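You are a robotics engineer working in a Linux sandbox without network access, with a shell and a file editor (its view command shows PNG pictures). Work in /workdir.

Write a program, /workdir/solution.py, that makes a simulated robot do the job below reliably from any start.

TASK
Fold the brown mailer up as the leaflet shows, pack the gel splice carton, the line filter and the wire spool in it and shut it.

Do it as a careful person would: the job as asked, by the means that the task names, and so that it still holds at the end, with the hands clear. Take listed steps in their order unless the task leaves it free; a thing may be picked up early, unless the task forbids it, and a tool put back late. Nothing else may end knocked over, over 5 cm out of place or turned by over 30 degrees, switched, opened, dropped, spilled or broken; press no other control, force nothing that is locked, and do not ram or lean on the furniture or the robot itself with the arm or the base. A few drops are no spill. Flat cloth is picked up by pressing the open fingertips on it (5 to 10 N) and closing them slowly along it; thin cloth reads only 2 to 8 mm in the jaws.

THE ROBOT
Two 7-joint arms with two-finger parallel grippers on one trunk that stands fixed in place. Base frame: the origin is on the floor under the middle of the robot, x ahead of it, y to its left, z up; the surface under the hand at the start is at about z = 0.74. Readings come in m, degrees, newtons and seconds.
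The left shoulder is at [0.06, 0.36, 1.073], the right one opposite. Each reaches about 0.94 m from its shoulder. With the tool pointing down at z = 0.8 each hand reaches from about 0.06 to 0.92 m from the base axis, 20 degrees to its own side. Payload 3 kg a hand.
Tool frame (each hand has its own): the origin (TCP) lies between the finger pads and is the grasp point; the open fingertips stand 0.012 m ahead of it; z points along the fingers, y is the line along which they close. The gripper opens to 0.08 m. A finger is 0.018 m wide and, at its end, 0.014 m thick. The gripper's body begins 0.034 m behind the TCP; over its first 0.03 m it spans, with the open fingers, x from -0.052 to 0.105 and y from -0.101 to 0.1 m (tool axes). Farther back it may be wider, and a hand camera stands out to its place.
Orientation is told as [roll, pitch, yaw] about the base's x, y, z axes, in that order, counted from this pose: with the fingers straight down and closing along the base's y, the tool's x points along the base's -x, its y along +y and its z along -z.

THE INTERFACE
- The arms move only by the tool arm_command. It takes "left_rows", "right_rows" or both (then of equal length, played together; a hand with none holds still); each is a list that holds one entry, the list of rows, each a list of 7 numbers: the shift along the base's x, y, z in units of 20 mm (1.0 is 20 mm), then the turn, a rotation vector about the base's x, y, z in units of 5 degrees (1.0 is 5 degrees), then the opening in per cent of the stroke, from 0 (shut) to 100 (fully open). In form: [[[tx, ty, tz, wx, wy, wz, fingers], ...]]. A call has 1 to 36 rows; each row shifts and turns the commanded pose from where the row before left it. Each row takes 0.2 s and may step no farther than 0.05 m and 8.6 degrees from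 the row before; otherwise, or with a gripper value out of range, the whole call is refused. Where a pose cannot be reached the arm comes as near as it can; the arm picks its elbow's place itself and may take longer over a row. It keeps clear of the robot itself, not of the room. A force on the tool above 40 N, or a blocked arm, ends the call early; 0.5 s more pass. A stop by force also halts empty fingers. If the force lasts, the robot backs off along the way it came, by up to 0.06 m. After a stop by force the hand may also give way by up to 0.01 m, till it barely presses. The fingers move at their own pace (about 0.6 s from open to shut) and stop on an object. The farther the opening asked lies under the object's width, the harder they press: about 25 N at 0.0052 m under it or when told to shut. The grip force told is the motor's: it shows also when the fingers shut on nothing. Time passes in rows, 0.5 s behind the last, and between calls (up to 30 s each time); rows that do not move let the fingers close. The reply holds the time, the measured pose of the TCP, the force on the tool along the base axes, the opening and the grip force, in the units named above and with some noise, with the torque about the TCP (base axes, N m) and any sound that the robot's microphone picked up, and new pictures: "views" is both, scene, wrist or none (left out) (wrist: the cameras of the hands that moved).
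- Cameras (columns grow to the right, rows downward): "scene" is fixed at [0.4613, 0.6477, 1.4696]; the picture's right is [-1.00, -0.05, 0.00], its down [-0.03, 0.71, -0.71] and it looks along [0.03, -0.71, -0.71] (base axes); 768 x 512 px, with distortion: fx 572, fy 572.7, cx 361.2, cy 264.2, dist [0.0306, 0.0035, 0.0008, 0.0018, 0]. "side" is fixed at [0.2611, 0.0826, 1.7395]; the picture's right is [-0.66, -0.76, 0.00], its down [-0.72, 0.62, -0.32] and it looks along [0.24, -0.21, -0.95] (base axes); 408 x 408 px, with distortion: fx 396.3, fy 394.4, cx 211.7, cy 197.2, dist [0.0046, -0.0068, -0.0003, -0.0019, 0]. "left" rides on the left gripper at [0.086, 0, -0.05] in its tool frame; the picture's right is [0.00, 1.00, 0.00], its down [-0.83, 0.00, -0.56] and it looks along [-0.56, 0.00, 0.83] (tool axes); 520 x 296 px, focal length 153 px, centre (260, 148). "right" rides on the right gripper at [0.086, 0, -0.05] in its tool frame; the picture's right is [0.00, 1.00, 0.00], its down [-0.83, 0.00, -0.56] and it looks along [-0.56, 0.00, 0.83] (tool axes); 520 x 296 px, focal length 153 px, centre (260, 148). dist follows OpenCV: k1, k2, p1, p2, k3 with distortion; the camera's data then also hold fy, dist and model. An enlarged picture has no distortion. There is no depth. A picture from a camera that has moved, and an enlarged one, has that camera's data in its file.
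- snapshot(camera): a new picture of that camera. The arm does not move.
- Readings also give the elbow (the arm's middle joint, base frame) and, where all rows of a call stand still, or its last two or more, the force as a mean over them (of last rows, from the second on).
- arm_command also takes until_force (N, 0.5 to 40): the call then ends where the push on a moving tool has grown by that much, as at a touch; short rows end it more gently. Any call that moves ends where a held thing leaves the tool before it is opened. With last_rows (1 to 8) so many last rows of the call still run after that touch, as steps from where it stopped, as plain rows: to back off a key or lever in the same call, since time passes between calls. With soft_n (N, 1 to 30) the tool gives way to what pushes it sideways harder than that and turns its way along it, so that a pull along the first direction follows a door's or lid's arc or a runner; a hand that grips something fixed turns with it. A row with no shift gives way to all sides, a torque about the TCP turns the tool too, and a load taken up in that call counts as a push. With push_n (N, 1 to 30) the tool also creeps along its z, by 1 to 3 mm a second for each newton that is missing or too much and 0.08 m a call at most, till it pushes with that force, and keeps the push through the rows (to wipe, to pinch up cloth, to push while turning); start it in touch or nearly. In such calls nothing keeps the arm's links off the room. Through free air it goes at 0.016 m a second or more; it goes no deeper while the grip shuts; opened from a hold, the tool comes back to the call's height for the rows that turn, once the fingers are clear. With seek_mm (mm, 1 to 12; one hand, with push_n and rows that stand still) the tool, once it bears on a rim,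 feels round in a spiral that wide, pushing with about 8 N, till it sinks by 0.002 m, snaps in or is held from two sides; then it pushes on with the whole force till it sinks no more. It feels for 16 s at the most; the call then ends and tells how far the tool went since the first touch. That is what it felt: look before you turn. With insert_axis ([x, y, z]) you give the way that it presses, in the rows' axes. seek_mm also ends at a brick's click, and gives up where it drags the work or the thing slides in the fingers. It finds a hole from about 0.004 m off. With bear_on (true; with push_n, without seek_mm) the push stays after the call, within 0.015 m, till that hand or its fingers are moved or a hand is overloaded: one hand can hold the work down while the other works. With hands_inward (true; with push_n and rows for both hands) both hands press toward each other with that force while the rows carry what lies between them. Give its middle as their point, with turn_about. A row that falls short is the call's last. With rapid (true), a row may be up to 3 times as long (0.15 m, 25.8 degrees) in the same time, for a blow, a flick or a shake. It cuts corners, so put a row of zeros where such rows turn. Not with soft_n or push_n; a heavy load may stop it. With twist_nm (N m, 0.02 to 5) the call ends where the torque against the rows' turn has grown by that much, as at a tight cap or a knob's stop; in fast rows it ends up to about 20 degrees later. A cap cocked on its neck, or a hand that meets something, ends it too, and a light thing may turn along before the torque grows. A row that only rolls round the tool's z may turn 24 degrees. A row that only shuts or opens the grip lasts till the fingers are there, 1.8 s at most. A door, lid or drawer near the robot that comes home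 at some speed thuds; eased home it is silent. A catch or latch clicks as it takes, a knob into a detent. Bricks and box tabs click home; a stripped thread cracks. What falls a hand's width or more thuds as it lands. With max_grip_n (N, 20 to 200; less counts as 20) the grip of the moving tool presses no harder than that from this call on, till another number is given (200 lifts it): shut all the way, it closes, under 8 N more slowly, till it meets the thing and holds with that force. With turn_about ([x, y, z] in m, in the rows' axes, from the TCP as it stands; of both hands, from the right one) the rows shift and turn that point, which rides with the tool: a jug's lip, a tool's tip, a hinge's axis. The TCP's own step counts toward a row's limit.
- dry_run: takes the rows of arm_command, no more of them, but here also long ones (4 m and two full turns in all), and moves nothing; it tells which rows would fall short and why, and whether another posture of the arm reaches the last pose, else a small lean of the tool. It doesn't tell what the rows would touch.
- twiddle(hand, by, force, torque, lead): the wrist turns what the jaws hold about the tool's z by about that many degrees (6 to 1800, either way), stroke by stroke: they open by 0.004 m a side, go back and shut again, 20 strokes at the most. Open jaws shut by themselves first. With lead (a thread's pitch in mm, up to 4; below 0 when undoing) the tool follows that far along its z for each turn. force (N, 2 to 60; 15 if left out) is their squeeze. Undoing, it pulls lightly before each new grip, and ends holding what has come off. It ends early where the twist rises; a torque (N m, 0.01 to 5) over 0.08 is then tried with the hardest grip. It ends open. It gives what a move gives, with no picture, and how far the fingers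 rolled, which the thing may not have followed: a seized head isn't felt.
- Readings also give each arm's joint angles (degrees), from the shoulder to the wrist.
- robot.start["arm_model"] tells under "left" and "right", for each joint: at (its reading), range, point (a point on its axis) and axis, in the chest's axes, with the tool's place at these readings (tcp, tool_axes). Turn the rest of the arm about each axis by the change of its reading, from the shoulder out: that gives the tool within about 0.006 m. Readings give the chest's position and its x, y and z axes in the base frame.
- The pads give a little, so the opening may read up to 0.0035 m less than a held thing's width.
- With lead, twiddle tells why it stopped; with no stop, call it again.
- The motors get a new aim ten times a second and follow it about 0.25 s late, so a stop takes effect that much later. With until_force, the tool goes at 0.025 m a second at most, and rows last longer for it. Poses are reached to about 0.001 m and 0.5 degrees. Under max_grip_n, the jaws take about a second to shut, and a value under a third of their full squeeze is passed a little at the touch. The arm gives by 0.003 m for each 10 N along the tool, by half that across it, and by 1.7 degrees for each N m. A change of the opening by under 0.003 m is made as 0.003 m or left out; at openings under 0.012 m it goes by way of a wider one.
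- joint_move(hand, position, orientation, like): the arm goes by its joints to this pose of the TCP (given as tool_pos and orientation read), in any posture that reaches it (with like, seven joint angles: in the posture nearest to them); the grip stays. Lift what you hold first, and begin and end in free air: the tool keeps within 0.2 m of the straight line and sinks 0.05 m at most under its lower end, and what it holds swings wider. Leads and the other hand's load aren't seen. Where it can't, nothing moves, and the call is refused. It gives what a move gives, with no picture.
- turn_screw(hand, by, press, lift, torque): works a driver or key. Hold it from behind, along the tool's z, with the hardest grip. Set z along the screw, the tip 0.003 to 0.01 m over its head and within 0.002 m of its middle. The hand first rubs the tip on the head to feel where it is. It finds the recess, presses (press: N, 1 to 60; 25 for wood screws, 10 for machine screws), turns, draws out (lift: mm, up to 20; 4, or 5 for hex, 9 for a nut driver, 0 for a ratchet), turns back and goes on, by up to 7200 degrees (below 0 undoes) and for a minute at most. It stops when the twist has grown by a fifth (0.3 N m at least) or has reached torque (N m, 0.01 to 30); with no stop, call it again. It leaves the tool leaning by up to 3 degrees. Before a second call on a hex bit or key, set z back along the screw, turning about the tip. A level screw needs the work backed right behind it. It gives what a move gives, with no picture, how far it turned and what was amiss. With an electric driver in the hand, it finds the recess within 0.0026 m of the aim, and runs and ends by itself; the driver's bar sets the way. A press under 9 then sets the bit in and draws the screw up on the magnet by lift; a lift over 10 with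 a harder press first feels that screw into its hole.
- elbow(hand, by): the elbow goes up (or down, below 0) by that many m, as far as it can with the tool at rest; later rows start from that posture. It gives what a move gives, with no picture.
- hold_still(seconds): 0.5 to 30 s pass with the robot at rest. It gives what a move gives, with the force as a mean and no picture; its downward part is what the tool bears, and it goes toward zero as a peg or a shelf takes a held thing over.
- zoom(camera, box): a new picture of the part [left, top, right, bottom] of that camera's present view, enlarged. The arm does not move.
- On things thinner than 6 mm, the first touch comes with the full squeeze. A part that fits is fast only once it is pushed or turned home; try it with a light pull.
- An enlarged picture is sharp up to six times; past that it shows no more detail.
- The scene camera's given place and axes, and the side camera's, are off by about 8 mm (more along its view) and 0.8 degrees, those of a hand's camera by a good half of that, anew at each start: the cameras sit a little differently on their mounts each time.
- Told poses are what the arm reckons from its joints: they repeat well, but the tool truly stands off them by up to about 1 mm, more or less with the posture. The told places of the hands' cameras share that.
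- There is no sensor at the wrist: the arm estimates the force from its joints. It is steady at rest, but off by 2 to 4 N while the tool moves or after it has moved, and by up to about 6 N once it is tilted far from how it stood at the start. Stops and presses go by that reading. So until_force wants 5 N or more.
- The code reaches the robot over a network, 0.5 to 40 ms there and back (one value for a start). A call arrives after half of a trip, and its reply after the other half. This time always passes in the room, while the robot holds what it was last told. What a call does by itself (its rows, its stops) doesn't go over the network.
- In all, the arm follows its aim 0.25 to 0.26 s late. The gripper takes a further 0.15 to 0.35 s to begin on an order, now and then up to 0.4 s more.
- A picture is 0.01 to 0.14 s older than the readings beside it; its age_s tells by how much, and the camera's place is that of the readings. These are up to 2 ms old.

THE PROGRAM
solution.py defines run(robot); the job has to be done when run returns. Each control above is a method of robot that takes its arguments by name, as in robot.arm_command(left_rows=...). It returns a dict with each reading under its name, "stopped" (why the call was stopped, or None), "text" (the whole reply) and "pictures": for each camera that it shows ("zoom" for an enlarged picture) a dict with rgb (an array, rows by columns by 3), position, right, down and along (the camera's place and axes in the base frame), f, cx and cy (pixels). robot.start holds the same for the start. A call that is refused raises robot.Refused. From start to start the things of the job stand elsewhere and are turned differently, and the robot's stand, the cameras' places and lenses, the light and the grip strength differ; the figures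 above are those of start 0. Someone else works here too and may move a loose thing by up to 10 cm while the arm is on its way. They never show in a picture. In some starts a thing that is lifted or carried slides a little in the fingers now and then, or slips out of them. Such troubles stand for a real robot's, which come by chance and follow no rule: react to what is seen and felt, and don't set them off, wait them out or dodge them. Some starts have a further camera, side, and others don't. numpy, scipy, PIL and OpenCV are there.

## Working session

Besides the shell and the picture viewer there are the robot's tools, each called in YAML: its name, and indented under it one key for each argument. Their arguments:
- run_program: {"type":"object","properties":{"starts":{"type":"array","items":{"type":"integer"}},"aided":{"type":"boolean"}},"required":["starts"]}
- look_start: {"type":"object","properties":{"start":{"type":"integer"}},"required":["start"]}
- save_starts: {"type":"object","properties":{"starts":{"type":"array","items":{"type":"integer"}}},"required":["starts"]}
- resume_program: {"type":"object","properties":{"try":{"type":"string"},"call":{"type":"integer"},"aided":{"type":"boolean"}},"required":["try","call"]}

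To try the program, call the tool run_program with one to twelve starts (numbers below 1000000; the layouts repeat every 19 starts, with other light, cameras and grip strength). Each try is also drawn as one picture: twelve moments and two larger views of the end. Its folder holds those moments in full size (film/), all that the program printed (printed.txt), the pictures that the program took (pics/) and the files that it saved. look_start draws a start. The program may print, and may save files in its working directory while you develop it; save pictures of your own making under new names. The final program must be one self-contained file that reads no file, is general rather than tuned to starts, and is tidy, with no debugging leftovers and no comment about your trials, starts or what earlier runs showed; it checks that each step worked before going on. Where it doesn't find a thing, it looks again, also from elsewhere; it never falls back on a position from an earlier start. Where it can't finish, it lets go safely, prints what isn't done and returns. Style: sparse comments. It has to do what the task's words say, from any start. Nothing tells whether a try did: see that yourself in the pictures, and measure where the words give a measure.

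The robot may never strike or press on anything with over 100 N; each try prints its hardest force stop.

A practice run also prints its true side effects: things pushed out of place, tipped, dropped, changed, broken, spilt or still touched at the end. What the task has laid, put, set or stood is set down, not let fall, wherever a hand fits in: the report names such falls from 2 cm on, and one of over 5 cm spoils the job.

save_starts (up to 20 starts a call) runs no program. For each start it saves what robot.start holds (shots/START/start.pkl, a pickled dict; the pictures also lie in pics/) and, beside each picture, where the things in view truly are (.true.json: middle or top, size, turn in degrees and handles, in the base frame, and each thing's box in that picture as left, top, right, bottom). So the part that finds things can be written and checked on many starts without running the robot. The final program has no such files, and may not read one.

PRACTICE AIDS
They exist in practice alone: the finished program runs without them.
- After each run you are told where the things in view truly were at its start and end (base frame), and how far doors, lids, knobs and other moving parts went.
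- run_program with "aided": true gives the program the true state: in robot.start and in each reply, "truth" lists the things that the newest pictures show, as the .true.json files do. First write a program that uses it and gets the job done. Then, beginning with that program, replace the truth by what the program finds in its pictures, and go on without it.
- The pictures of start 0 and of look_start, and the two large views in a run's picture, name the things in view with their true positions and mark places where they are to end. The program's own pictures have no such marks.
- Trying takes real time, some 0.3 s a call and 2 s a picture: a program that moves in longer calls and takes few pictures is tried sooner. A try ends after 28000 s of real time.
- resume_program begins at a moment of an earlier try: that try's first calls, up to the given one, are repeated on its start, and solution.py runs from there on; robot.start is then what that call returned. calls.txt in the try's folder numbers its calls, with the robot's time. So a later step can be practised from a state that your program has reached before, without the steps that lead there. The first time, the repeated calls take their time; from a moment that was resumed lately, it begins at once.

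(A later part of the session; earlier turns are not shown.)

```bash
cd /workdir; cat src/c_look.py src/d_place.py src/f_job.py
```

```text
class Looker:
    """Keeps track of the table, the mailer and the parts."""
    ZOOM = [110, 0, 410, 200]

    def __init__(self, robot):
        self.robot, self.arms = robot, Arms(robot)
        self.eyes = {hand: Eye() for hand in HANDS}
        self.table = self.box = None
        self.folds, self.places = {}, {}

    def done(self, fold):
        return self.folds.get(fold, 0) > 60

    def view(self, hand):
        picture = self.robot.zoom(camera=hand, box=self.ZOOM)['pictures']['zoom']
        view = View(picture, self.eyes[hand], self.arms.measured(OTHER[hand]))
        return view.keep_to(self.table) if self.table else view

    def level(self, hand, at):
        return Frame(at, self.table.frame.axes).side(hand)

    def rest(self, hand):
        at = self.box.point(BLANK_MIDDLE)
        return self.level(hand, [max(at[0], 440), *at[1:]]).pose((310, -63, 240), Z, X - Y)

    def over(self, hand, pose):
        """Takes the hand above the pose by a way that stays high."""
        aim, high = self.arms.aim[hand], TABLE + 240
        way = [shifted(aim, (high - aim.p[2]) * Z), shifted(pose, (high - pose.p[2]) * Z)]
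        self.arms.travel({hand: [*way, pose] if self.folds and np.linalg.norm((aim.p - pose.p)[:2]) > 60 else [pose]})

    def use(self, hand):
        """Sends the other hand to its rest."""
        rest = self.rest(OTHER[hand])
        if np.linalg.norm(self.arms.aim[OTHER[hand]].p - rest.p) > 30:
            self.over(OTHER[hand], rest)

    def look(self, hand, at, bearing, height=260, gap=None):
        """Bearing 0 looks from the robot's side, 90 from the hand's own side."""
        toward = blend(-Y, X, bearing)
        self.arms.travel({hand: [self.level(hand, at).pose((0.6 * height - 56) * toward + height * Z, Z, toward, gap)]})
        return self.view(hand)

    def survey(self):
        """Finds the table, the blank and the parts, and learns each camera's mount from three views of the blank."""
        for x in (500, 440, 560):
            self.table = None
            self.arms.travel({h: [Frame.on_table(x, 0, -90).side(h).pose((180, 0, 440), blend(Z, Y, 15), -Y, 80)] for h in HANDS})
            wide = {hand: self.view(hand) for hand in HANDS}
            views = list(wide.values())
            self.table = table = find_table(views)
            middle = Frame(table.frame.point(((table.left + table.right) / 2, 180, 0)), table.frame.axes)
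            self.box = search_mailer([view.keep_to(table) for view in views], middle, {}, 240, 180)
            if all(self.calibrate(hand, wide[hand]) for hand in HANDS):
                for view in views:
                    view.clear = view.unhidden.copy()
                self.table = find_table(views)
                return [view.keep_to(self.table) for view in views]
        raise Trouble('the flat blank is not found')

    def calibrate(self, hand, wide):
        self.arms.travel({OTHER[hand]: [self.rest(OTHER[hand])]})
        views = [wide] + [self.look(hand, self.box.point(BLANK_MIDDLE), bearing) for bearing in (-20, 100)]
        fit = fit_mailer(views, self.box, {}, calibrate=True)
        if fit.agree < 0.85:
            self.eyes[hand].mount[:] = 0
            return False
        self.box = fit.box
        return True

    def read(self, view, made):
        """The mailer as the view shows it; the folds just made may have sprung back."""
        def fit_from(box, folds):
            return fit_mailer([view], box, folds, {name: 6 for name, angle in folds.items() if angle % 90})

        folds = {**self.folds, **made}
        fit = fit_from(self.box, folds)
        if fit.agree < 0.8:
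            rough = search_mailer([view], self.box, folds, 140, 45 if folds else 180)
            fit = max(fit, fit_from(rough, folds), key=lambda f: f.agree)
        for name in made:
            trials = [{**fit.folds, name: angle} for angle in np.linspace(self.folds.get(name, 0), made[name], 6)[:-1]]
            best = min(trials, key=lambda trial: view.misfit(fit.box, trial))
            if view.misfit(fit.box, best) < 0.8 * view.misfit(fit.box, fit.folds) - 60:
                fit = fit_from(fit.box, best)
        return fit

    def locate(self, hand, bearings=(90, 50, 125), made=None):
        """Measures where the mailer stands and how its folds are set; returns the view."""
        at = self.box.point(40 * Z if self.done('back') else BLANK_MIDDLE)
        for bearing in bearings:
            view = self.look(hand, at, bearing)
            fit = self.read(view, made or {})
            if fit.agree >= 0.65:
                self.box, self.folds = fit.box, {name: angle for name, angle in fit.folds.items() if angle}
                return view
        raise Trouble('the mailer does not look as it should')

    def expect(self, hand, made):
        self.locate(hand, made=made)
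        for name, angle in made.items():
            if self.folds.get(name, 0) < angle - 12:
                raise Trouble('the %s fold does not hold' % name)

    def sees_inside(self, part, hand):
        """The filter shows only as a gap in the brown of its side of the floor."""
        floor = at_height(corners(np.arange(-72, -12 if part is FILTER else 72, 2), np.arange(-44, 45, 2)), 20)
        for bearings in ((90, 50), (70, 50), (110, 125)):
            view = self.locate(hand, bearings)
            mask = view.card < 0.5 if part is FILTER else view.tints[part.tint]
            if 4 * sample(mask, view.project(self.box.point(floor))).sum() > 500:
                return True
        return False

    def allowed(self, part):
        """Where on the table the part may be looked for."""
        def test(points):
            x, y, _ = self.table.frame.local(points).T
            free = (y > 5) & (y < 450) & (x > self.table.left - 40) & (x < self.table.right)
            if self.done('back'):
                free &= (np.abs(self.box.local(points)[:, :2]) > (100, 62)).any(1)
            if part is FILTER and CARTON in self.places:
                free &= np.linalg.norm(points - self.places[CARTON].origin, axis=1) > 36
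            return free
        return test

    def spot(self, part, views, near=None):
        """Notes where the views show the part, and tells whether they do."""
        centre, radius = (self.table.frame.point(220 * Y), 500) if near is None else (near, 130)
        place, fit = find_part(views, part, self.allowed(part), centre, radius)
        if fit > 0.7:
            self.places[part] = place
        return fit > 0.7

    def seek(self, part):
        """Looks the whole table over for the part."""
        for y, x in ((120, 250), (330, 250), (220, 60)):
            for hand in HANDS[::1 if part is SPOOL else -1]:
                self.use(hand)
                view = self.look(hand, self.level(hand, self.table.frame.origin).point((x, y, 0)), 60)
                if self.spot(part, [view]):
                    return
        raise Trouble('the %s is not found' % part.name)


Push = namedtuple('Push', 'hand finger poses')
Grasp = namedtuple('Grasp', 'pose square possible')
Hold = namedtuple('Hold', 'hand p R square')
LEAFLET = 475
STAND = 190
SCOOP_DEPTH = 101


def flat(points):
    return points[..., 0] + 1j * points[..., 1]


def spatial(points, z=0):
    return np.stack(np.broadcast_arrays(points.real, points.imag, z), -1)


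BLANK_POINTS = np.concatenate([flat(along_outline(p.outline, 20)[0]) for p in PANELS.values()])
BLANK_HULL = flat(cv2.convexHull(np.vstack([p.outline for p in PANELS.values()]).astype(np.float32))[:, 0])


class Pusher:
    """Plans fingertip pushes on the flat blank's edges.

    Points are complex numbers in the table's frame, and a pose is the blank's origin and its turn (radians).
    """
    CENTRE, SPREAD = 54j, 142
    EDGES = [(200 - 46.5j, 1j), (200 + 46.5j, -1j), (226.5 - 25j, -1), (226.5 + 25j, -1), (131.8 - 80j, -1), (131.8 + 82j, -1),
             (62 - 117.7j, 1j), (30 - 117.7j, 1j), (72 + 242j, -1), (30 + 278.4j, -1j), (278.4j, -1j)]

    def __init__(self, table, arms, goal):
        self.table, self.arms, self.goal = table, arms, goal

    def placed(self, origin, angle):
        miss = origin + 55 * np.exp(1j * angle) - 55 - self.goal
        return abs(miss.real) < 22 and abs(miss.imag) < 4 and abs(angle) < np.radians(5)

    def cost(self, origin, angle):
        miss = origin + self.CENTRE * (np.exp(1j * angle) - 1) - self.goal
        return np.sqrt((miss.real / 3) ** 2 + miss.imag ** 2 + (self.SPREAD * wrap(angle, 2 * np.pi)) ** 2)

    def overstep(self, origin, angle):
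        hull = origin[:, None] + np.exp(1j * angle)[:, None] * BLANK_HULL
        near = max(-80, STAND - self.table.frame.origin[0])
        out = [near - hull.imag, hull.imag - LEAFLET + 10, self.table.left - 40 - hull.real, hull.real - self.table.right - 30]
        drift = abs((origin + self.CENTRE * np.exp(1j * angle) - self.goal).real) - 45
        return np.max(out, (0, 2)).clip(0) + drift.clip(0)

    def options(self, origin, angle):
        """A steady push turns the blank about a fixed point, set by the lever about its centre of friction."""
        travel = np.r_[-9, 0:20:2, 20:250:10]
        for point, normal in self.EDGES + [(-np.conj(p), -np.conj(n)) for p, n in self.EDGES]:
            for slant in (-0.2, 0, 0.2):
                lever, force = point - self.CENTRE, normal * np.exp(1j * slant)
                spin = (np.conj(lever) * force).imag / self.SPREAD ** 2 + 1e-9
                pivot = self.CENTRE + 1j * force / spin
                turned = spin * travel.clip(0) / abs(force + 1j * spin * lever)
                heading = np.exp(1j * (angle + turned))
                origins = origin + np.exp(1j * angle) * pivot - heading * pivot
                inward = heading * normal
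                finger = origins + heading * point - inward * (14 * abs(inward.real) + 9 * abs(inward.imag) - travel.clip(None, 0))
                yield finger, origins, angle + turned

    def best(self, origin, angle):
        choices = []
        for finger, origins, angles in self.options(origin, angle):
            hand = 'right' if finger[0].real > origin.real else 'left'
            tcp = self.table.frame.point(spatial(finger, 13))
            barred = self.arms.strained(hand, Pose(tcp, DOWN)) | (tcp[:, 0] < STAND + 15) | (finger.imag > LEAFLET - 30)
            barred |= SIDE[hand] * (finger - origins).real < -110
            over = self.overstep(origins, angles)
            cost = self.cost(origins, angles) + 4 * (np.maximum.accumulate(over) - over[0]) + 1e6 * barred.cumsum()
            n = 3 + cost[2:].argmin()
            choices.append((cost[n - 1], Push(hand, finger[:n], list(zip(origins[:n], wrap(angles[:n], 2 * np.pi))))))
        return min(choices, key=lambda c: c[0])[1]

    def plan(self, origin, angle):
        pushes = []
        while not self.placed(origin, angle) and len(pushes) < 14:
            pushes.append(self.best(origin, angle))
            origin, angle = pushes[-1].poses[-1]
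        return pushes


def gripper_blocks(gap):
    """Boxes in the tool's frame that hold the fingers, the body, the camera and the wrist."""
    half = gap / 2
    blocks = [((-21, 21), (-100, 100), (-64, -34)), ((-52, 32), (-100, 100), (-110, -42)), ((0, 102), (-16, 16), (-110, -35)),
              ((-55, 55), (-55, 55), (-300, -100))]
    for s in (-1, 1):
        blocks += [((-9, 9), sorted((s * half, s * (half + 14))), (-8, 12)), ((-11, 11), sorted((s * half, s * (half + 26))), (-34, -8))]
    return np.array(blocks, float)


def clearance(pose, obstacles):
    blocks, points = gripper_blocks(pose.gap), Frame(pose.p, pose.R).local(obstacles)[:, None]
    out = np.maximum(blocks[..., 0] - points, points - blocks[..., 1])
    return (np.linalg.norm(out.clip(0), axis=2) + out.max(2).clip(None, 0)).min()


class Placer(Looker):
    """Brings the blank to the table's edge and handles the parts."""

    def side_of(self, point):
        return 'right' if self.table.frame.local(point)[0] > self.goal.real else 'left'

    def obstacles(self, but):
        points = [self.table.frame.point([(x, LEAFLET + z / 2, z) for x in range(-240, 280, 10) for z in range(0, 240, 20)])]
        points += [place.point(top_outline(part, grow)) for part, place in self.places.items() if part is not but for grow in (0, -10)]
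        for name, frame in panel_frames(self.box, self.folds).items():
            outline = frame.point(at_height(along_outline(PANELS[name].outline, 8)[0], 1.5))
            points.append(outline[outline[:, 2] > TABLE + 8])
        return np.vstack(points)

    def grasp_on(self, part, place, hand):
        """The best grasp, and whether it is square: upright, across the part's width and not beyond its middle."""
        obstacles, choices = self.obstacles(part), []
        for angle in range(0, 360, 30 if part is SPOOL else 90):
            yaw = wrap(place.yaw + angle)
            across = part is SPOOL or angle % 180 == 0
            gap = min(80, (part.width if across else part.length) + 16)
            for shift in (-6, 0, -13, 7, 14) if across and part is not SPOOL else (0,):
                for lean in (0, -12, 12, -24, 24, -36) if abs(yaw - 25 * SIDE[hand]) <= 115 else ():
                    frame = Frame.on_table(*place.origin[:2], yaw)
                    pose = frame.tips((shift, 0, 8.5), blend(Z, -X, lean), -X, gap)
                    flaws = 3 * (not across) + abs(lean) / 6 + abs(shift + 6) / 14 + abs(yaw) / 200
                    score = min(clearance(pose, obstacles), 5) * 3 - flaws - 100 * self.arms.strained(hand, shifted(pose, 15 * Z))
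                    choices.append((score, pose, across and not lean and shift <= 0))
        score, pose, square = max(choices, key=lambda c: c[0])
        return Grasp(pose, square, score > -25)

    def take(self, part):
        """Looks at the part from close by, grips it and makes sure that it is held."""
        arms = self.arms
        for _ in range(6):
            place = self.places[part]
            hand = self.side_of(place.origin)
            hover = self.grasp_on(part, place, hand).pose
            self.use(hand)
            self.over(hand, shifted(hover, 115 * Z))
            if not self.spot(part, [self.view(hand)], place.origin):
                self.seek(part)
                continue
            place = self.places[part]
            grasp, square, possible = self.grasp_on(part, place, hand)
            if not possible or np.linalg.norm(grasp.p - hover.p) > 25 or np.linalg.norm(rotvec(grasp.R @ hover.R.T)) > 40:
                continue
            arms.travel({hand: [shifted(grasp, 60 * Z), shifted(grasp, 28 * Z)]})
            if arms.go(hand, grasp, step=4, until_force=10):
                width = part.width if grasp.gap < part.width + 17 else part.length
                arms.grip(hand, width - 6)
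                if abs(arms.width(hand) - width + 1.3) < 2.8:
                    return Hold(hand, place.local(grasp.p), place.axes.T @ grasp.R, square)
                arms.grip(hand, grasp.gap)
            arms.go(hand, shifted(arms.aim[hand], 25 * Z), step=15)
        raise Trouble('the %s cannot be gripped' % part.name)

    def holding(self, hold, place, lift=0):
        """The hand's pose with the held part at that place."""
        return Pose(place.point(hold.p + lift * Z), place.axes @ hold.R)

    def bare_place(self, part, hold, busy):
        """A place clear of the busy points where the held part can be set down and taken squarely."""
        arms, frame, hand = self.arms, self.table.frame, hold.hand
        spots = flat(corners(np.arange(self.table.left + 20, self.table.right - 42, 10), np.arange(50, LEAFLET - 45, 10)))
        room = abs(spots[:, None] - busy).min(1)
        for other, place in self.places.items():
            if other is not part:
                room = np.minimum(room, abs(spots - flat(frame.local(place.origin))) - 25)
        score = room.clip(None, 100) - 0.04 * abs(spots - flat(frame.local(self.places[part].origin)))
        obstacles = self.obstacles(part)
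        yaw = min(frame.yaw + np.arange(90, 450, 30 if part is SPOOL else 180),
                  key=lambda yaw: abs(arms.yaw_and_lean(hand, turn(yaw * Z) @ hold.R)[0] - 10 * SIDE[hand]))
        for spot in spots[np.argsort(-score)]:
            place = Frame.on_table(*frame.point(spatial(spot))[:2], yaw)
            down = self.holding(hold, place)._replace(gap=arms.aim[hand].gap + 20)
            if not any(arms.strained(hand, pose, 40) for pose in (down, down._replace(R=DOWN))) and clearance(down, obstacles) > 8:
                return place
        raise Trouble('there is no room for the %s' % part.name)

    def set_aside(self, part, hold, busy):
        arms, hand = self.arms, hold.hand
        place = self.bare_place(part, hold, busy)
        arms.go(hand, shifted(arms.aim[hand], 30 * Z), step=15)
        if arms.holds(hand):
            arms.travel({hand: [self.holding(hold, place, 30)]})
        if arms.holds(hand):
            arms.go(hand, self.holding(hold, place, 14), step=15)
            arms.go(hand, self.holding(hold, place, 0.5), step=3, until_force=8)
            self.places[part] = place
        arms.grip(hand, arms.aim[hand].gap + 20)
        arms.go(hand, shifted(arms.aim[hand], 40 * Z), step=20)
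        self.over(hand, shifted(arms.aim[hand], 75 * Z))
        if not self.spot(part, [self.view(hand)], self.places[part].origin):
            self.seek(part)

    def work_zone(self):
        """Where the blank and the fingertips will sweep over the table while it is folded."""
        hands = np.array([240, 265, 285, 285 + 25j, 285 - 25j, 180 + 86j, 170 + 125j, 160 - 85j])
        points = np.r_[BLANK_POINTS, hands, -hands.conj()]
        return np.concatenate([points + self.goal.real + 1j * y for y in np.linspace(SCOOP_DEPTH, self.depth, 4)])

    def place_blank(self):
        """Pushes the blank till its front wall overhangs the table's edge, first moving what lies in its way."""
        arms, frame = self.arms, self.table.frame
        pusher, parked = Pusher(self.table, arms, self.goal), []
        for _ in range(30):
            pushes = pusher.plan(flat(frame.local(self.box.origin)), np.radians(wrap(self.box.yaw - frame.yaw)))
            busy = np.concatenate([self.work_zone(), *[push.finger for push in pushes],
                                   *[o + np.exp(1j * a) * BLANK_POINTS for push in pushes for o, a in push.poses[::3]]])
            blocking = [part for part, place in self.places.items() if parked.count(part) < 2
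                        and abs(flat(frame.local(place.origin)) - busy).min() < part.length / 2 + 22]
            if blocking:
                parked.append(blocking[0])
                self.set_aside(blocking[0], self.take(blocking[0]), busy)
                self.use(self.side_of(self.box.origin))
                self.locate(self.side_of(self.box.origin), (0, 60, 100))
            elif pushes:
                self.push(pushes[0])
                self.locate(pushes[0].hand, (0, 60, 100))
            else:
                return
        raise Trouble('the blank does not come to the table edge')

    def push(self, push):
        arms, hand = self.arms, push.hand
        way = [self.table.frame.tips(p, Z, -Y, 0) for p in spatial(push.finger, 1)]
        self.use(hand)
        arms.travel({hand: [shifted(way[0], 70 * Z), shifted(way[0], 30 * Z)]})
        arms.go(hand, shifted(way[0], 12 * Z), step=10)
        clear = arms.go(hand, shifted(way[0], 5 * Z), step=3, until_force=8) and arms.go(hand, way[0], step=1, until_force=8)
        if clear or arms.measured(hand).p[2] < way[0].p[2] + 1:
            arms.go(hand, *[shifted(pose, Z * (not clear)) for pose in way], step=5, until_force=14)
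        arms.go(hand, shifted(arms.aim[hand], 30 * Z), step=15)

    def set_up(self):
        views = self.survey()
        table = self.table
        self.goal = np.clip((table.left + table.right) / 2 - 35, -25, 25) + 1j * SCOOP_DEPTH
        self.depth = np.clip(440 - table.frame.origin[0], 78, 170)
        for part in PARTS:
            if not self.spot(part, views):
                self.seek(part)


class Job(Folder):
    """The steps of the job, each checked before the next."""

    def front(self):
        self.place_blank()
        self.raise_front_wall()
        self.expect('left', {'front': 84})

    def ears(self, hand):
        holder = OTHER[hand]
        self.take_front_wall(holder)
        self.slide_to_work(holder)
        self.locate(hand)
        if self.folds.get(hand + ' back ear', 0) < 80:
            self.fold_back_ear(hand)
        if self.folds.get(hand + ' front ear', 0) < 80:
            self.fold_front_ear(hand)
        self.withdraw(hand, 20)
        self.let_go(holder, 36)
        self.expect(hand, {hand + ' back ear': 91, hand + ' front ear': 91})

    def back(self):
        if not self.keeper:
            self.use('right')
            self.take_front_wall('right', lean=0)
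            self.slide_to_work('right', lean=0)
            self.locate('left')
            self.raise_back_wall()
            self.folds.update({'back': 89, 'lid': -12, 'right outer': 15, 'right wing': 8})
        self.locate('right')

    def side(self, hand):
        if not self.done(hand + ' inner'):
            if not self.keeper:
                self.use(OTHER[hand])
                self.take_lid_corner(OTHER[hand])
                self.locate(hand)
                self.arms.bear_down(OTHER[hand], 6)
            self.roll_side(hand)
            self.folds.update({hand + ' ' + name: 90 for name in ('front ear', 'back ear', 'outer', 'top', 'inner')}, lid=-3)
        self.locate(hand)

    def pack(self, part, x, floor):
        hold = self.take(part)
        if not hold.square:
            self.set_aside(part, hold, flat(self.table.frame.local(self.box.point(corners((-170, 0, 170), (-60, 60), [0])))))
            hold = self.take(part)
        self.put_in(part, hold, x, floor)
        if not self.sees_inside(part, hold.hand):
            self.seek(part)
            raise Trouble('the %s is not in the mailer' % part.name)
        del self.places[part]

    def wing(self, hand):
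        self.use(OTHER[hand])
        self.locate(OTHER[hand])
        made = {hand + ' wing': 96, **({'tuck': 47} if self.done(OTHER[hand] + ' wing') else {})}
        self.fold_wings_and_tuck(hand)
        self.expect(hand, made)

    def shut(self):
        self.use('right')
        self.shut_lid('left')
        self.expect('left', {'lid': 91, 'tuck': 90})

    def steps(self):
        return [('find the mailer and the parts', self.set_up), ('raise the front wall', self.front),
                ('fold in the right ears', self.ears, 'right'), ('fold in the left ears', self.ears, 'left'),
                ('raise the back wall', self.back),
                ('lock the right side', self.side, 'right'), ('lock the left side', self.side, 'left'),
                ('pack the gel splice carton', self.pack, CARTON, 22, 3), ('pack the line filter', self.pack, FILTER, -26, 3),
                ('pack the wire spool', self.pack, SPOOL, 22, 20),
                ('fold in the right wing', self.wing, 'right'), ('fold in the left wing', self.wing, 'left'),
                ('shut the lid', self.shut)]

    def release(self, hand):
        """Sets down what the hand holds and takes the hand to its rest."""
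        arms = self.arms
        if arms.holds(hand):
            if arms.width(hand) > 30:
                arms.go(hand, shifted(arms.aim[hand], (TABLE + 21 - arms.aim[hand].p[2]) * Z), step=4, until_force=8)
            arms.grip(hand, arms.width(hand) + 14)
        if arms.aim[hand].p[2] < TABLE + 230:
            with suppress(Trouble):
                arms.go(hand, backed(arms.aim[hand], 60), step=20)
        try:
            self.over(hand, self.rest(hand))
        except Trouble:
            arms.unwind(hand, self.rest(hand))

    def recover(self):
        free = [hand for hand in HANDS if hand != self.keeper]
        for hand in free:
            self.release(hand)
        if self.places:
            self.locate(free[-1])

    def attempt(self, name, step, *args):
        """Does the step, if need be after letting go and looking afresh; tells whether it worked."""
        for again in (False, True, True, True):
            try:
                if again:
                    self.recover()
                step(*args)
                return True
            except (Trouble, self.robot.Refused) as trouble:
                print('%s: %s' % (name, trouble))
        return False

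    def clear_off(self):
        for hand in sorted(HANDS, key=lambda hand: hand == self.keeper):
            try:
                self.release(hand)
            except (Trouble, self.robot.Refused) as trouble:
                print('clear the %s hand: %s' % (hand, trouble))


def run(robot):
    job = Job(robot)
    todo = job.steps()
    while todo and job.attempt(*todo[0]):
        todo.pop(0)
    job.clear_off()
    print('Not done: ' + ', '.join(step[0] for step in todo) if todo else 'The mailer is folded, packed and shut.')
```

```bash
cd /workdir; cat src/b_vision.py; cat dev/hook.py dev/mk dev/lg
```

```text
Panel = namedtuple('Panel', 'parent outward hinge outline')


def cut_blank():
    """The flat blank's panels, parents first; each folds up about a hinge that far along outward."""
    def symmetric(*half):
        return np.array([*half, *[(-x, y) for x, y in half[::-1] if x]])

    panels = {
        'base': Panel(None, None, 0, symmetric((88.3, -51.5), (88.3, 51.5))),
        'front': Panel('base', -Y, 51.5, symmetric((85, -51.5), (85, -117.7), (11.3, -117.7), (8, -109.7), (0, -106.4))),
        'back': Panel('base', Y, 51.5, symmetric((85, 51.5), (85, 118.4))),
        'lid': Panel('back', Y, 118.4, symmetric((77.1, 118.4), (77.1, 218))),
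        'tuck': Panel('lid', Y, 218, symmetric((72, 218), (72, 257), (69, 268), (61, 276), (50, 278.4)))}
    ear = np.array([(85, 53.5), (127, 54), (131.8, 58.5), (131.8, 100), (106, 115.2), (85, 115.3)])
    wing = np.array([(77.1, 121), (100, 128), (120, 145.5), (134.4, 162.5), (134.4, 191), (77.1, 211)])
    for hand, s in SIDE.items():
        def strip(a, b, near, far):
            return np.array([(a, -near), (b, -far), (b, far), (a, near)])

        for name, parent, hinge, outline in (
                ('front ear', 'front', 85, ear * [1, -1]), ('back ear', 'back', 85, ear), ('wing', 'lid', 77.1, wing),
                ('outer', 'base', 88.3, strip(88.3, 155.2, 52.5, 52.5)), ('top', hand + ' outer', 155.2, strip(155.2, 162.1, 48, 48)),
                ('inner', hand + ' top', 162.1, strip(162.1, 226.5, 48, 45.5))):
            panels[hand + ' ' + name] = Panel(parent, s * X, hinge, outline * [s, 1])
    return panels


PANELS = cut_blank()
BLANK_MIDDLE = np.array([0, 43.0, 0])
Table = namedtuple('Table', 'frame left right')
Match = namedtuple('Match', 'names points uv normals offset found')
Fit = namedtuple('Fit', 'box folds agree')
Part = namedtuple('Part', 'name length width height tint stripes')
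CARTON = Part('gel splice carton', 66, 44, 17, 'blue', (('blue', -11), ('white', 19)))
FILTER = Part('line filter', 56, 36, 18, 'white', (('white', -15), ('white', 15)))
SPOOL = Part('wire spool', 50, 50, 17, 'red', (('red', -9), ('red', 9)))
PARTS = (CARTON, FILTER, SPOOL)


def panel_frames(box, folds):
    frames = {}
    for name, (parent, outward, hinge, _) in PANELS.items():
        frames[name] = frames.get(parent, box)
        if folds.get(name):
            frames[name] = frames[name].turned(hinge * outward + 1.5 * Z, folds[name] * np.cross(outward, Z))
    return frames


def at_height(points, z):
    return np.c_[points, np.full(len(points), z)]


def along_outline(outline, spacing):
    """Evenly spaced points on a polygon, with the direction of its side at each."""
    points, ways = [], []
    for a, b in zip(outline, np.roll(outline, -1, 0)):
        n = max(1, int(np.linalg.norm(b - a) / spacing))
        points += [a + (b - a) * (i + 0.5) / n for i in range(n)]
        ways += [unit(b - a)] * n
    return np.array(points), np.array(ways)


def corners(*spans):
    return np.array(np.meshgrid(*spans), float).reshape(len(spans), -1).T


def sample(image, uv):
    """The image's values at these pixels; 0 outside it."""
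    image, count = np.asarray(image, np.float32), uv[..., 0].size
    rows = np.resize(uv.astype(np.float32), (count // 1024 + 1, 1024, 2))
    values = cv2.remap(image, rows, None, cv2.INTER_LINEAR).reshape(-1, *image.shape[2:])
    return values[:count].reshape(uv.shape[:-1] + image.shape[2:])


def fill(mask, uv, value=1):
    cv2.fillPoly(mask, [np.round(8 * np.clip(uv, -9000, 9000)).astype(np.int32)], value, shift=3)


class Eye:
    """What is learnt of a hand camera: the shift and turn that correct its told place, and how it shows the table."""

    def __init__(self):
        self.mount, self.table = np.zeros(6), None


class View:
    """A hand camera's picture, less what the fingers and the other hand hide."""
    HAND = (((-14, 14), (-66, 66), (-34, 14)), ((-54, 34), (-104, 104), (-110, -32)),
            ((0, 108), (-20, 20), (-110, -32)), ((-60, 60), (-60, 60), (-300, -100)))
    FINGER_SLOPE = 0.34

    def __init__(self, picture, eye, other=None):
        self.told = Frame(1000 * np.array(picture['position']), np.c_[picture['right'], picture['down'], picture['along']])
        self.f, self.centre = picture['f'], np.array([picture['cx'], picture['cy']]) - 0.5
        self.rgb = picture['rgb'].astype(np.float32)
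        self.mount = eye.mount
        self.shape = self.rgb.shape[:2]
        self.pixels = np.dstack(np.meshgrid(np.arange(self.shape[1]), np.arange(self.shape[0])))
        self.clear = (self.pixels[..., 1] < self.centre[1] + self.FINGER_SLOPE * self.f).astype(np.uint8)
        for spans in self.HAND if other else ():
            block = Frame(other.p, other.R).point(corners(*spans))
            if self.camera().local(block)[:, 2].min() > 5:
                fill(self.clear, cv2.convexHull(self.project(block).astype(np.float32))[:, 0], 0)
        self.unhidden = self.clear.copy()
        self.balance(eye)

    def balance(self, eye):
        """Tells each pixel's colour against the table's, which is the commonest near-grey in the picture."""
        logs = np.log(self.rgb + 8)
        mix = np.array([[1, 0, -1], [-0.5, 1, -0.5], [1 / 3, 1 / 3, 1 / 3]], np.float32)
        tones = logs @ mix.T
        spot = self.on_plane(self.pixels)
        near = tones[(self.clear > 0) & (np.abs(spot[..., 0] - 580) < 300) & (np.abs(spot[..., 1]) < 400)]
        if eye.table is None:
            eye.table = np.median(near[(np.abs(near[:, 0]) < 0.3) & (near[:, 2] > np.log(60))], 0)
        table = eye.table
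        for _ in range(3):
            grey = near[(np.abs(near - table) < (0.1, 0.05, 0.4)).all(1)]
            table = np.median(grey, 0) if len(grey) > 3000 else table
        self.tones = tones - table
        warm, green, light = np.moveaxis(self.tones, 2, 0)
        self.grey = (np.abs(warm) < 0.18) & (np.abs(green) < 0.1) & (light > -0.8)
        self.card = np.clip(warm / 0.45, 0, 1) * np.clip(2 + 10 * green, 0, 1)
        self.tints = {'red': (green < -0.2) & (warm > 0.45), 'blue': (warm < -0.42) & (light < -0.2),
                      'white': (np.abs(warm) < 0.25) & self.labelled(light.astype(np.float32))}

    def labelled(self, light):
        """A white label is lighter than the table around it; in the hand's shadow only its print shows."""
        def window(mm):
            return np.ones((max(3, int(mm * self.f / (self.told.origin[2] - TABLE)) | 1),) * 2, np.uint8)

        bare, size = (self.grey & (self.clear > 0)).astype(np.float32), window(160).shape
        around = cv2.blur(light * bare, size) / (cv2.blur(bare, size) + 0.01)
        strokes = cv2.morphologyEx(cv2.GaussianBlur(light, (0, 0), 0.7), cv2.MORPH_BLACKHAT, window(10)) > 0.1
        return (light > around + 0.08) | (cv2.dilate(strokes.astype(np.uint8), window(10)) > 0)

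    def keep_to(self, table):
        """Leaves out what is not seen against the table: the floor is as brown as the card."""
        x, y, _ = np.moveaxis(table.frame.local(self.on_plane(self.pixels)), 2, 0)
        self.clear &= (y > 3) & (x < table.right - 3) & (x > table.left - 70)
        return self

    def camera(self, mount=None):
        mount = self.mount if mount is None else mount
        return Frame(self.told.point(mount[:3]), self.told.axes @ turn(mount[3:]))

    def project(self, points, mount=None):
        p = self.camera(mount).local(points)
        return self.centre + self.f * p[..., :2] / np.maximum(p[..., 2:], 1)

    def on_plane(self, uv, height=0):
        camera = self.camera()
        slopes = (uv - self.centre) / self.f
        rays = np.concatenate([slopes, np.ones_like(slopes[..., :1])], -1) @ camera.axes.T
        return camera.origin + rays * (TABLE + height - camera.origin[2]) / np.minimum(rays[..., 2:], -1e-3)

    def silhouette(self, box, folds):
        mask = np.zeros(self.shape, np.uint8)
        for name, frame in panel_frames(box, folds).items():
            for z in (0, 1.5, 3):
                fill(mask, self.project(frame.point(at_height(PANELS[name].outline, z))))
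        return mask

    def misfit(self, box, folds):
        """How many pixels speak against the mailer standing so."""
        mask = self.silhouette(box, folds)
        near = cv2.dilate(mask, np.ones((121, 121))) & self.clear
        wrong = near & np.where(mask, self.grey, self.card > 0.6)
        return int(cv2.morphologyEx(wrong.astype(np.uint8), cv2.MORPH_OPEN, np.ones((3, 3))).sum())

    def find_steps(self, image, uv, normals, reach):
        """Along each normal: how far away the image drops most steeply, and by how much."""
        offsets = np.arange(-2 * np.ceil(reach) - 5, 2 * np.ceil(reach) + 6) / 2
        profile = sample(image, uv[:, None] + offsets[:, None] * normals[:, None])
        kernel = np.array([[1, 2, 3, 3, 0, -3, -3, -2, -1]], np.float32) / 9
        drop = cv2.filter2D(profile, -1, kernel)[:, 4:-4]
        offsets = offsets[4:-4]
        best = 1 + np.argmax((drop - 0.25 * np.abs(offsets) / reach)[:, 1:-1], 1)
        a, b, c = (drop[np.arange(len(uv)), best + i] for i in (-1, 0, 1))
        return offsets[best] + 0.25 * np.clip((a - c) / np.minimum(a - 2 * b + c, -1e-6), -2, 2), b

    def match_outline(self, box, folds, reach):
        """Pairs the points of the mailer's outline that should show against the table with the edges seen."""
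        frames, mask = panel_frames(box, folds), self.silhouette(box, folds)
        names, points, uv, ways = [], [], [], []
        for name, panel in PANELS.items():
            flat, way = along_outline(panel.outline, 5)
            faces = [at_height(flat, z) for z in (0, 3)]
            low, high = (self.project(frames[name].point(face)) for face in faces)
            side = self.project(frames[name].point(faces[0] + at_height(way, 0))) - low
            normal = side[:, ::-1] * [1, -1] / np.linalg.norm(side, axis=1, keepdims=True).clip(1e-9)
            for n in (normal, -normal):
                upper = (((high - low) * n).sum(1) > 0)[:, None]
                names += [name] * len(flat)
                points.append(np.where(upper, faces[1], faces[0]))
                uv.append(np.where(upper, high, low))
                ways.append(n)
        names, points, uv, normals = np.array(names), np.vstack(points), np.vstack(uv), np.vstack(ways)
        beyond = uv[:, None] + np.array([1.5, 3, 4.5])[:, None] * normals[:, None]
        keep = (sample(mask, beyond).max(1) < 0.5) & (sample(mask, uv - 2 * normals) > 0.5)
        keep &= (sample(self.clear, uv - 3 * normals) > 0.99) & (sample(self.clear, beyond[:, 2]) > 0.99)
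        names, points, uv, normals = names[keep], points[keep], uv[keep], normals[keep]
        if not keep.any():
            raise Trouble('the mailer is not in view')
        scale = self.f / np.linalg.norm(box.origin - self.told.origin)
        offset, drop = self.find_steps(self.card, uv, normals, max(2, reach * scale))
        return Match(names, points, uv + offset[:, None] * normals, normals / scale, offset / scale, drop > 0.35)


def fit_mailer(views, box, folds, loose=None, calibrate=False, reaches=(20, 14, 9, 6, 4, 3)):
    """Moves the mailer, its loose folds (name: spread) and perhaps the camera's mount till the outline lies on the edges seen."""
    loose = loose or {}
    spread = np.array([100, 100, 50, *loose.values(), *([4, 4, 4, 0.5, 0.5, 0.5] if calibrate else [])], float)

    def state(v):
        moved = Frame(box.point([v[0], v[1], 0]), box.axes @ turn(v[2] * Z))
        return moved, {**folds, **{n: folds.get(n, 0) + d for n, d in zip(loose, v[3:])}}, v[-6:] if calibrate else None

    def errors(v, matches):
        moved, bent, mount = state(v)
        frames = panel_frames(moved, bent)
        origins, axes = (np.array([getattr(f, key) for f in frames.values()]) for key in ('origin', 'axes'))
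        out = []
        for view, (index, m) in zip(views, matches):
            points = origins[index] + np.einsum('nij,nj->ni', axes[index], m.points)
            out.append(((view.project(points, mount) - m.uv) * m.normals).sum(1)[m.found])
        return np.concatenate(out)

    v = np.zeros(len(spread))
    for reach in reaches:
        matches = [view.match_outline(*state(v)[:2], reach) for view in views]
        matches = [(np.array([list(PANELS).index(n) for n in m.names]), m) for m in matches]
        for _ in range(3):
            e = errors(v, matches)
            slopes = np.array([errors(v + 0.01 * d, matches) - e for d in np.eye(len(v))]).T / 0.01
            weight = 0.2 / (1 + (4 * e / reach) ** 2)
            v -= np.linalg.solve(slopes.T * weight @ slopes + np.diag(spread ** -2), slopes.T * weight @ e + v / spread ** 2)
        if calibrate:
            views[0].mount[:] = v[-6:]
    moved, bent, _ = state(v)
    matches = [view.match_outline(moved, bent, 4) for view in views]
    return Fit(moved, bent, np.concatenate([m.found & (np.abs(m.offset) < 2.5) for m in matches]).mean())


def seen(views, images, points):
    """The mean of the views' images at these points; 0 where none of them sees the point."""
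    total = count = 0
    for view, image in zip(views, images):
        value, clear = np.moveaxis(sample(np.dstack([image, view.clear]), view.project(points)), -1, 0)
        total, count = total + value * (clear > 0.99), count + (clear > 0.99)
    return total / np.maximum(count, 1)


def scan(score, centre, radius, step, yaws):
    """The best frame, and its score, among a grid of places and turns."""
    places = centre + at_height(corners(*[np.arange(-radius, radius + 1, step)] * 2), 0)
    scores = np.array([score(places[:, None], turn(yaw * Z)) for yaw in yaws])
    i, j = np.unravel_index(scores.argmax(), scores.shape)
    return Frame(places[j], turn(yaws[i] * Z)), scores[i, j]


def find_table(views):
    """The bare table top: a frame on its front edge with y away from the robot, and its two ends."""
    cells = np.dstack(np.broadcast_arrays(*np.meshgrid(np.arange(150, 900, 4), np.arange(-700, 700, 4)), TABLE))
    grey = (seen(views, [v.grey for v in views], cells) > 0.6).astype(np.uint8)
    grey = cv2.morphologyEx(grey, cv2.MORPH_OPEN, np.ones((5, 5)))
    rows = np.flatnonzero(grey.any(1))
    if len(rows) < 60:
        raise Trouble('the table is not in view')
    x, y, _ = cells[rows, grey[rows].argmax(1)].T
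    lines = corners(np.arange(150, 550, 2), np.arange(-0.3, 0.3, 0.005))
    a, b = lines[(np.abs(x - lines[:, :1] - lines[:, 1:] * y) < 4).sum(1).argmax()]
    frame = fit_edge(views, Frame.on_table(a, 0, -90 - np.degrees(np.arctan(b))))
    x, y, _ = frame.local(cells[grey > 0]).T
    count, bins = np.histogram(x[(y > 10) & (y < 330)], np.arange(-700, 700, 8))
    return Table(frame, *bins[np.flatnonzero(count > 0.3 * count.max())[[0, -1]] + (0, 1)])


def fit_edge(views, frame):
    line = at_height(corners(np.arange(-450, 450, 5), [0]), 0)
    for reach in (4, 2):
        found = []
        for view in views:
            uv, inner = (view.project(frame.point(line + d)) for d in (0, Y))
            normals = (uv - inner) / np.linalg.norm(uv - inner, axis=1, keepdims=True).clip(1e-9)
            offset, drop = view.find_steps(view.grey, uv, normals, reach)
            keep = (drop > 0.7) & (sample(view.clear, uv + 5 * normals) * sample(view.clear, uv - 5 * normals) > 0.99)
            found.append(frame.local(view.on_plane(uv + offset[:, None] * normals))[keep])
        x, y, _ = np.vstack(found).T
        if len(x) < 20 or np.ptp(x) < 300:
            break
        a, b = least_squares(lambda v: v[0] + v[1] * x - y, (0, 0), loss='cauchy').x
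        frame = Frame(frame.point(a * Y), frame.axes @ turn(np.degrees(np.arctan(b)) * Z))
    return frame


def search_mailer(views, guess, folds, radius, swing):
    """Roughly where the mailer, so folded, covers the brown in the views and leaves the rest free."""
    inside, outside = [], []
    for name, frame in panel_frames(guess, folds).items():
        outline = PANELS[name].outline
        points, ways = along_outline(outline, 40)
        out = 12 * ways[:, ::-1] * [1, -1] * np.sign(cv2.contourArea(outline.astype(np.float32), True))
        inside.append(frame.point(at_height(points - out, 1.5)))
        outside.append(frame.point(at_height(points + out, 1.5)))
    inside, outside = np.vstack(inside), np.vstack(outside)
    if folds:
        rim = sample(views[0].silhouette(guess, folds), views[0].project(outside)) == 0
    else:
        rim = np.array([not covered(guess.local(p)) for p in outside])
    points = guess.local(np.vstack([inside[rim], outside[rim]])) - BLANK_MIDDLE
    votes = [np.sign(view.card - 0.45) for view in views]

    def score(places, R):
        return seen(views, votes, places + points @ R.T) @ np.repeat([1, -1], rim.sum())

    middle, _ = scan(score, guess.point(BLANK_MIDDLE), radius, 14, guess.yaw + np.arange(-swing, swing + 1, 7.5))
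    middle, _ = scan(score, middle.origin, 16, 4, middle.yaw + np.arange(-8, 9, 2))
    return Frame(middle.point(-BLANK_MIDDLE), middle.axes)


def covered(point):
    return any(cv2.pointPolygonTest(p.outline.astype(np.float32), tuple(point[:2]), False) >= 0 for p in PANELS.values())


def top_outline(part, grow=0):
    if part is SPOOL:
        angles = np.arange(0, 360, 15)
        return at_height((part.width / 2 + grow) * np.c_[cos(angles), sin(angles)], part.height)
    points, ways = along_outline(corners((-0.5, 0.5), (-0.5, 0.5))[[0, 1, 3, 2]] * [part.length, part.width], 7)
    return at_height(points + grow * ways[:, ::-1] * [1, -1], part.height)


def shows(view, part, places, R):
    """The share of the part's colours that is seen on its top, if it lies so."""
    lines = [(tint, at_height(corners(np.linspace(-0.3, 0.3, 9) * part.length * (0.7 if part is SPOOL else 1), [y]), part.height))
             for tint, y in part.stripes]
    return np.mean([sample(view.tints[tint], view.project(places + line @ R.T)).mean(-1) for tint, line in lines], 0)


def find_part(views, part, allowed, centre, radius):
    """The frame under a part's middle, x along its length, and how well the part fits there."""
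    images = [view.tints[part.tint] for view in views]
    disc = at_height(corners(*[np.arange(-15, 16, 6)] * 2), part.height)
    ring = top_outline(SPOOL, 25)
    places = centre + at_height(corners(*[np.arange(-radius, radius + 1, 5)] * 2), 0)
    inside, around = (seen(views, images, places[:, None] + points).mean(1) for points in (disc, ring))
    share = (inside - around) * allowed(places)
    found = [(None, 0)]
    while share.max() > 0.3 and len(found) < 5:
        rough = places[share.argmax()]
        view = max(views, key=lambda v: (sample(v.clear, v.project(rough + ring)).mean().round(1), -np.linalg.norm(v.told.origin - rough)))
        found.append(fit_part(view, part, rough))
        share *= np.linalg.norm(places - rough, axis=1) > 40
    return max(found, key=lambda f: f[1])


def fit_part(view, part, rough):
    blur = max(1.5, 1.2 * np.linalg.norm(view.told.origin - rough) / view.f)
    inner, outer = (top_outline(part, d - 5.5 * (part is SPOOL)) for d in (-blur, blur))

    def outline(places, R):
        a, b = (sample(view.tones, view.project(places + points @ R.T)) for points in (inner, outer))
        step = {CARTON: np.linalg.norm(a - b, axis=2), FILTER: (a - b)[..., 2], SPOOL: (a - b)[..., 0]}[part]
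        return (step / (np.abs(step) + 0.25)).mean(1) + 0.25 * shows(view, part, places, R)

    turns = {CARTON: 360, FILTER: 180, SPOOL: 0}[part]
    place, _ = scan(outline, rough, 20, 2, np.arange(0, turns + 1, 5))
    return scan(outline, place.origin, 3, 0.75, place.yaw + (np.arange(-5, 6) if turns else np.zeros(1)))


import pickle, traceback
np.set_printoptions(precision=1, suppress=True, linewidth=200, legacy='1.25')
def things(r): return {t['name'].replace('brown mailer ', ''): t for t in r.get('truth') or []}
NAMES = {'front': 'front wall', 'back': 'back wall', 'lid': 'lid', 'tuck': 'tuck flap'}
for h in HANDS: NAMES.update({h + ' front ear': h + ' front ear', h + ' back ear': h + ' back ear', h + ' wing': h + ' lid wing', h + ' outer': h + ' outer wall', h + ' top': h + ' wall top', h + ' inner': h + ' inner wall'})
def short(n): return ''.join(w[0] for w in n.split()).upper() if ' ' in n else n
class Spy:
    def __init__(s, r): s.r = r; s.start = r.start; s.Refused = r.Refused; s.n = 0; s.T = {}; s.cams = None
    def __getattr__(s, k):
        def f(**kw):
            try: out = getattr(s.r, k)(**kw); s.n += 1
            except s.Refused as e: log('   REFUSED', s.n, k, str(e)[:200]); raise
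            if k == 'zoom': s.T = things(out); s.pic = out['pictures']['zoom']
            if out.get('stopped'): LOG.append(f"   ! {s.n} {out['stopped'][11:74]}")
            for l in out['text'].split('\n'):
                if 'heard' in l or 'out of reach' in l: LOG.append(f'   ! {s.n} {l[:300]}')
            if k == 'joint_move': log('   joint_move', s.n, kw['hand'], s.job.arms.last[kw['hand'] + '_joint angles'], out[kw['hand'] + '_joint angles'])
            if k in ('arm_command', 'joint_move'): open('joints.txt', 'a').write(repr((s.n, [f.name for f in traceback.extract_stack()][-7:-1], out['left_joint angles'], out['right_joint angles'])) + '\n')
            if k == 'arm_command' and s.cams: s.trace(out, kw)
            return out
        return f
    def trace(s, out, kw):
        T = {}
        for c in s.cams.split(): T.update(things(s.r.snapshot(camera=c))); s.n += 1
        m = T.get('brown mailer'); b = s.job.box; e = ''
        if m: e = 'box %s %.1f t%.0f' % (b.local(np.array(m['centre']) * 1000).round().astype(int), wrap(m['yaw'] - b.yaw), m.get('tilt', 0))
        f = ' '.join('%s=%.0f' % (short(n), T[t]['now']) for n, t in NAMES.items() if abs(T.get(t, {}).get('now', 0)) > 2 and not ('wing' in n and T[t]['now'] < 12) and not (('ear' in n or 'outer' in n) and abs(T[t]['now'] - 91) < 4))
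        h = ' '.join('%s%s w%.1f/%.0f F%s' % (h[0], b.local(np.array(out[h + '_tool_pos']) * 1000).round().astype(int), out[h + '_width'] * 1000, out[h + '_grasp_force'], (np.array(out[h + '_contact_force']) @ b.axes).round().astype(int)) for h in HANDS)
        log('    .%d' % s.n, h, e, f)
LOG = []
def log(*a): LOG.append(' '.join(' '.join(map(str, a)).replace('[ ', '[').replace('array', '').split())); open('log.txt', 'w').write('\n'.join(LOG))
import sys
_print = print
def print(*a):
    e = sys.exc_info()[2]; log('PRINT', *a, [f'{f.name}:{f.lineno}' for f in traceback.extract_tb(e)][1:] if e else ''); _print(*a)
_find_part = find_part
def find_part(*a):
    out = _find_part(*a); find_part.q = round(out[1], 2); return out
class Dev(Job):
    def read(s, view, made):
        fit = super().read(view, made)
        T = s.robot.T; m = T.get('brown mailer'); e = ''
        if m: e = 'err %s %.1f' % (-fit.box.local(np.array(m['centre']) * 1000)[:2], wrap(fit.box.yaw - m['yaw']))
        f = ' '.join('%s=%.0f' % (short(n), a) + ('/%.0f' % T[NAMES[n]]['now'] if 'now' in T.get(NAMES[n], {}) else '') for n, a in fit.folds.items() if a and (a != 90 or n in made) and not ('ear' in n and 86 < a < 97 and n not in made))
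        items = ' '.join('%s%s%.0f' % (p.name[0], fit.box.local(np.array(T[p.name]['centre']) * 1000).round().astype(int), wrap(T[p.name]['yaw'] - fit.box.yaw - 90, 180)) + (' t%.0f' % T[p.name]['tilt'] if T[p.name].get('tilt', 0) > 3 else '') for p in PARTS if p.name in T and s.done('left inner') and abs(fit.box.local(np.array(T[p.name]['centre']) * 1000)).max() < 100)
        log('  %d seen' % s.robot.n, s.table.frame.local(fit.box.origin)[:2], '%.1f a%.2f m%d' % (wrap(fit.box.yaw - s.table.frame.yaw), fit.agree, view.misfit(fit.box, fit.folds)), e, f, items)
        pickle.dump((s.robot.pic, view.mount, view.clear, fit.box.origin, fit.box.axes, fit.folds, T), open('v%03d.pkl' % s.robot.n, 'wb'))
        return fit
    def push(s, p): log('  push', p.hand, np.round(p.finger[0]), np.round(p.poses[-1][0]), round(np.degrees(p.poses[-1][1]))); super().push(p)
    def set_aside(s, p, h, b): a = s.table.frame.local(s.places[p].origin); super().set_aside(p, h, b); log('  park', p.name, a[:2], s.table.frame.local(s.places[p].origin)[:2])
    def spot(s, p, views, near=None):
        ok = super().spot(p, views, near); t = s.robot.T.get(p.name)
        log('  %d spot' % s.robot.n, p.name, ok and s.places[p].origin[:2], find_part.q, t and ok and (s.places[p].origin - np.array(t['centre']) * 1000)[:2]); return ok
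    def dump(s, name):
        s.arms.wait(0.5); log('##', s.robot.n, name, 't%.0f' % s.arms.last['time_s'])
        state = {k: v for k, v in s.__dict__.items() if k not in ('robot', 'arms') and not callable(v)}
        open('state%03d.txt' % s.robot.n, 'w').write(repr(pack_state((state, s.arms.aim, s.arms.clicks, s.robot.n))))
def pack_state(x):
    if isinstance(x, Part): return ('P', PARTS.index(x))
    if isinstance(x, (Frame, Eye)): return ('O', type(x).__name__, pack_state(x.__dict__))
    if isinstance(x, tuple): return ('T', type(x).__name__, [pack_state(v) for v in x])
    if isinstance(x, dict): return ('D', [(pack_state(k), pack_state(v)) for k, v in x.items()])
    if isinstance(x, np.ndarray): return ('A', x.tolist())
    return ('V', x.item() if isinstance(x, np.generic) else x)
def load_state(x):
    k = x[0]
    if k == 'P': return PARTS[x[1]]
    if k == 'O': o = object.__new__(globals()[x[1]]); o.__dict__.update(load_state(x[2])); return o
    if k == 'T': v = [load_state(i) for i in x[2]]; return tuple(v) if x[1] == 'tuple' else globals()[x[1]](*v)
    if k == 'D': return {load_state(a): load_state(b) for a, b in x[1]}
    return np.array(x[1]) if k == 'A' else x[1]
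def run(robot):
    j = Dev(Spy(robot)); j.robot.job = j
    def traced(f, cams):
        def g(*a, **k):
            old = j.robot.cams; j.robot.cams = cams.replace('H', str(a[0]) if a else '').replace('O', OTHER.get(a[0], '') if a and isinstance(a[0], str) else '')
            try: return f(*a, **k)
            finally: j.robot.cams = old
        return g
    for name, cams in (TRACE or {}).items(): setattr(j, name, traced(getattr(j, name), cams))
    try:
        if STATE:
            d, j.arms.aim, j.arms.clicks, j.robot.n = load_state(STATE); j.__dict__.update(d); j.arms.unsure = set()
        if 'exp' in globals(): exp(j, j.arms)
        todo = list(enumerate(j.steps(), -1))
        for i, step in (todo[:1] if not STATE else []) + todo[FIRST + 1:LAST + 2]:
            if not j.attempt(*step): j.clear_off(); raise Trouble('failed: ' + step[0])
            if i < 0: log('table', j.table[1:], j.table.frame.origin[0].round(1), j.goal, j.depth)
            j.dump(f'{step[0]} -> {i + 1}')
        log('DONE')
    except Exception as e:
        log('TROUBLE', j.robot.n, repr(e), [f'{f.name}:{f.lineno}' for f in traceback.extract_tb(e.__traceback__)][1:])
    _print(LOG[-1])
#!/bin/bash
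# mk FIRST LAST [run call]
cd /workdir; S=None; [ -n "$3" ] && S=$(cat runs/$(printf %03d $3)_*${5}/state$(printf %03d $4).txt)
(cat src/[a-f]_*.py dev/hook.py ${EXP:+dev/exp.py}; echo "FIRST,LAST=$1,$2"; echo "STATE=$S"; echo "TRACE=${TRACE:-None}") > solution.py; python3 -m py_compile solution.py 2>&1 | cut -c1-200 && python3 dev/names.py
#!/bin/bash
cd /workdir; if [ -z "$1" ] || [ "$1" = - ]; then d=$(ls -d runs/* | tail -1); else d=$(ls -d runs/$(printf %03d $1)_*$2 | head -1); fi; echo $d; cat $d/log.txt; echo
```

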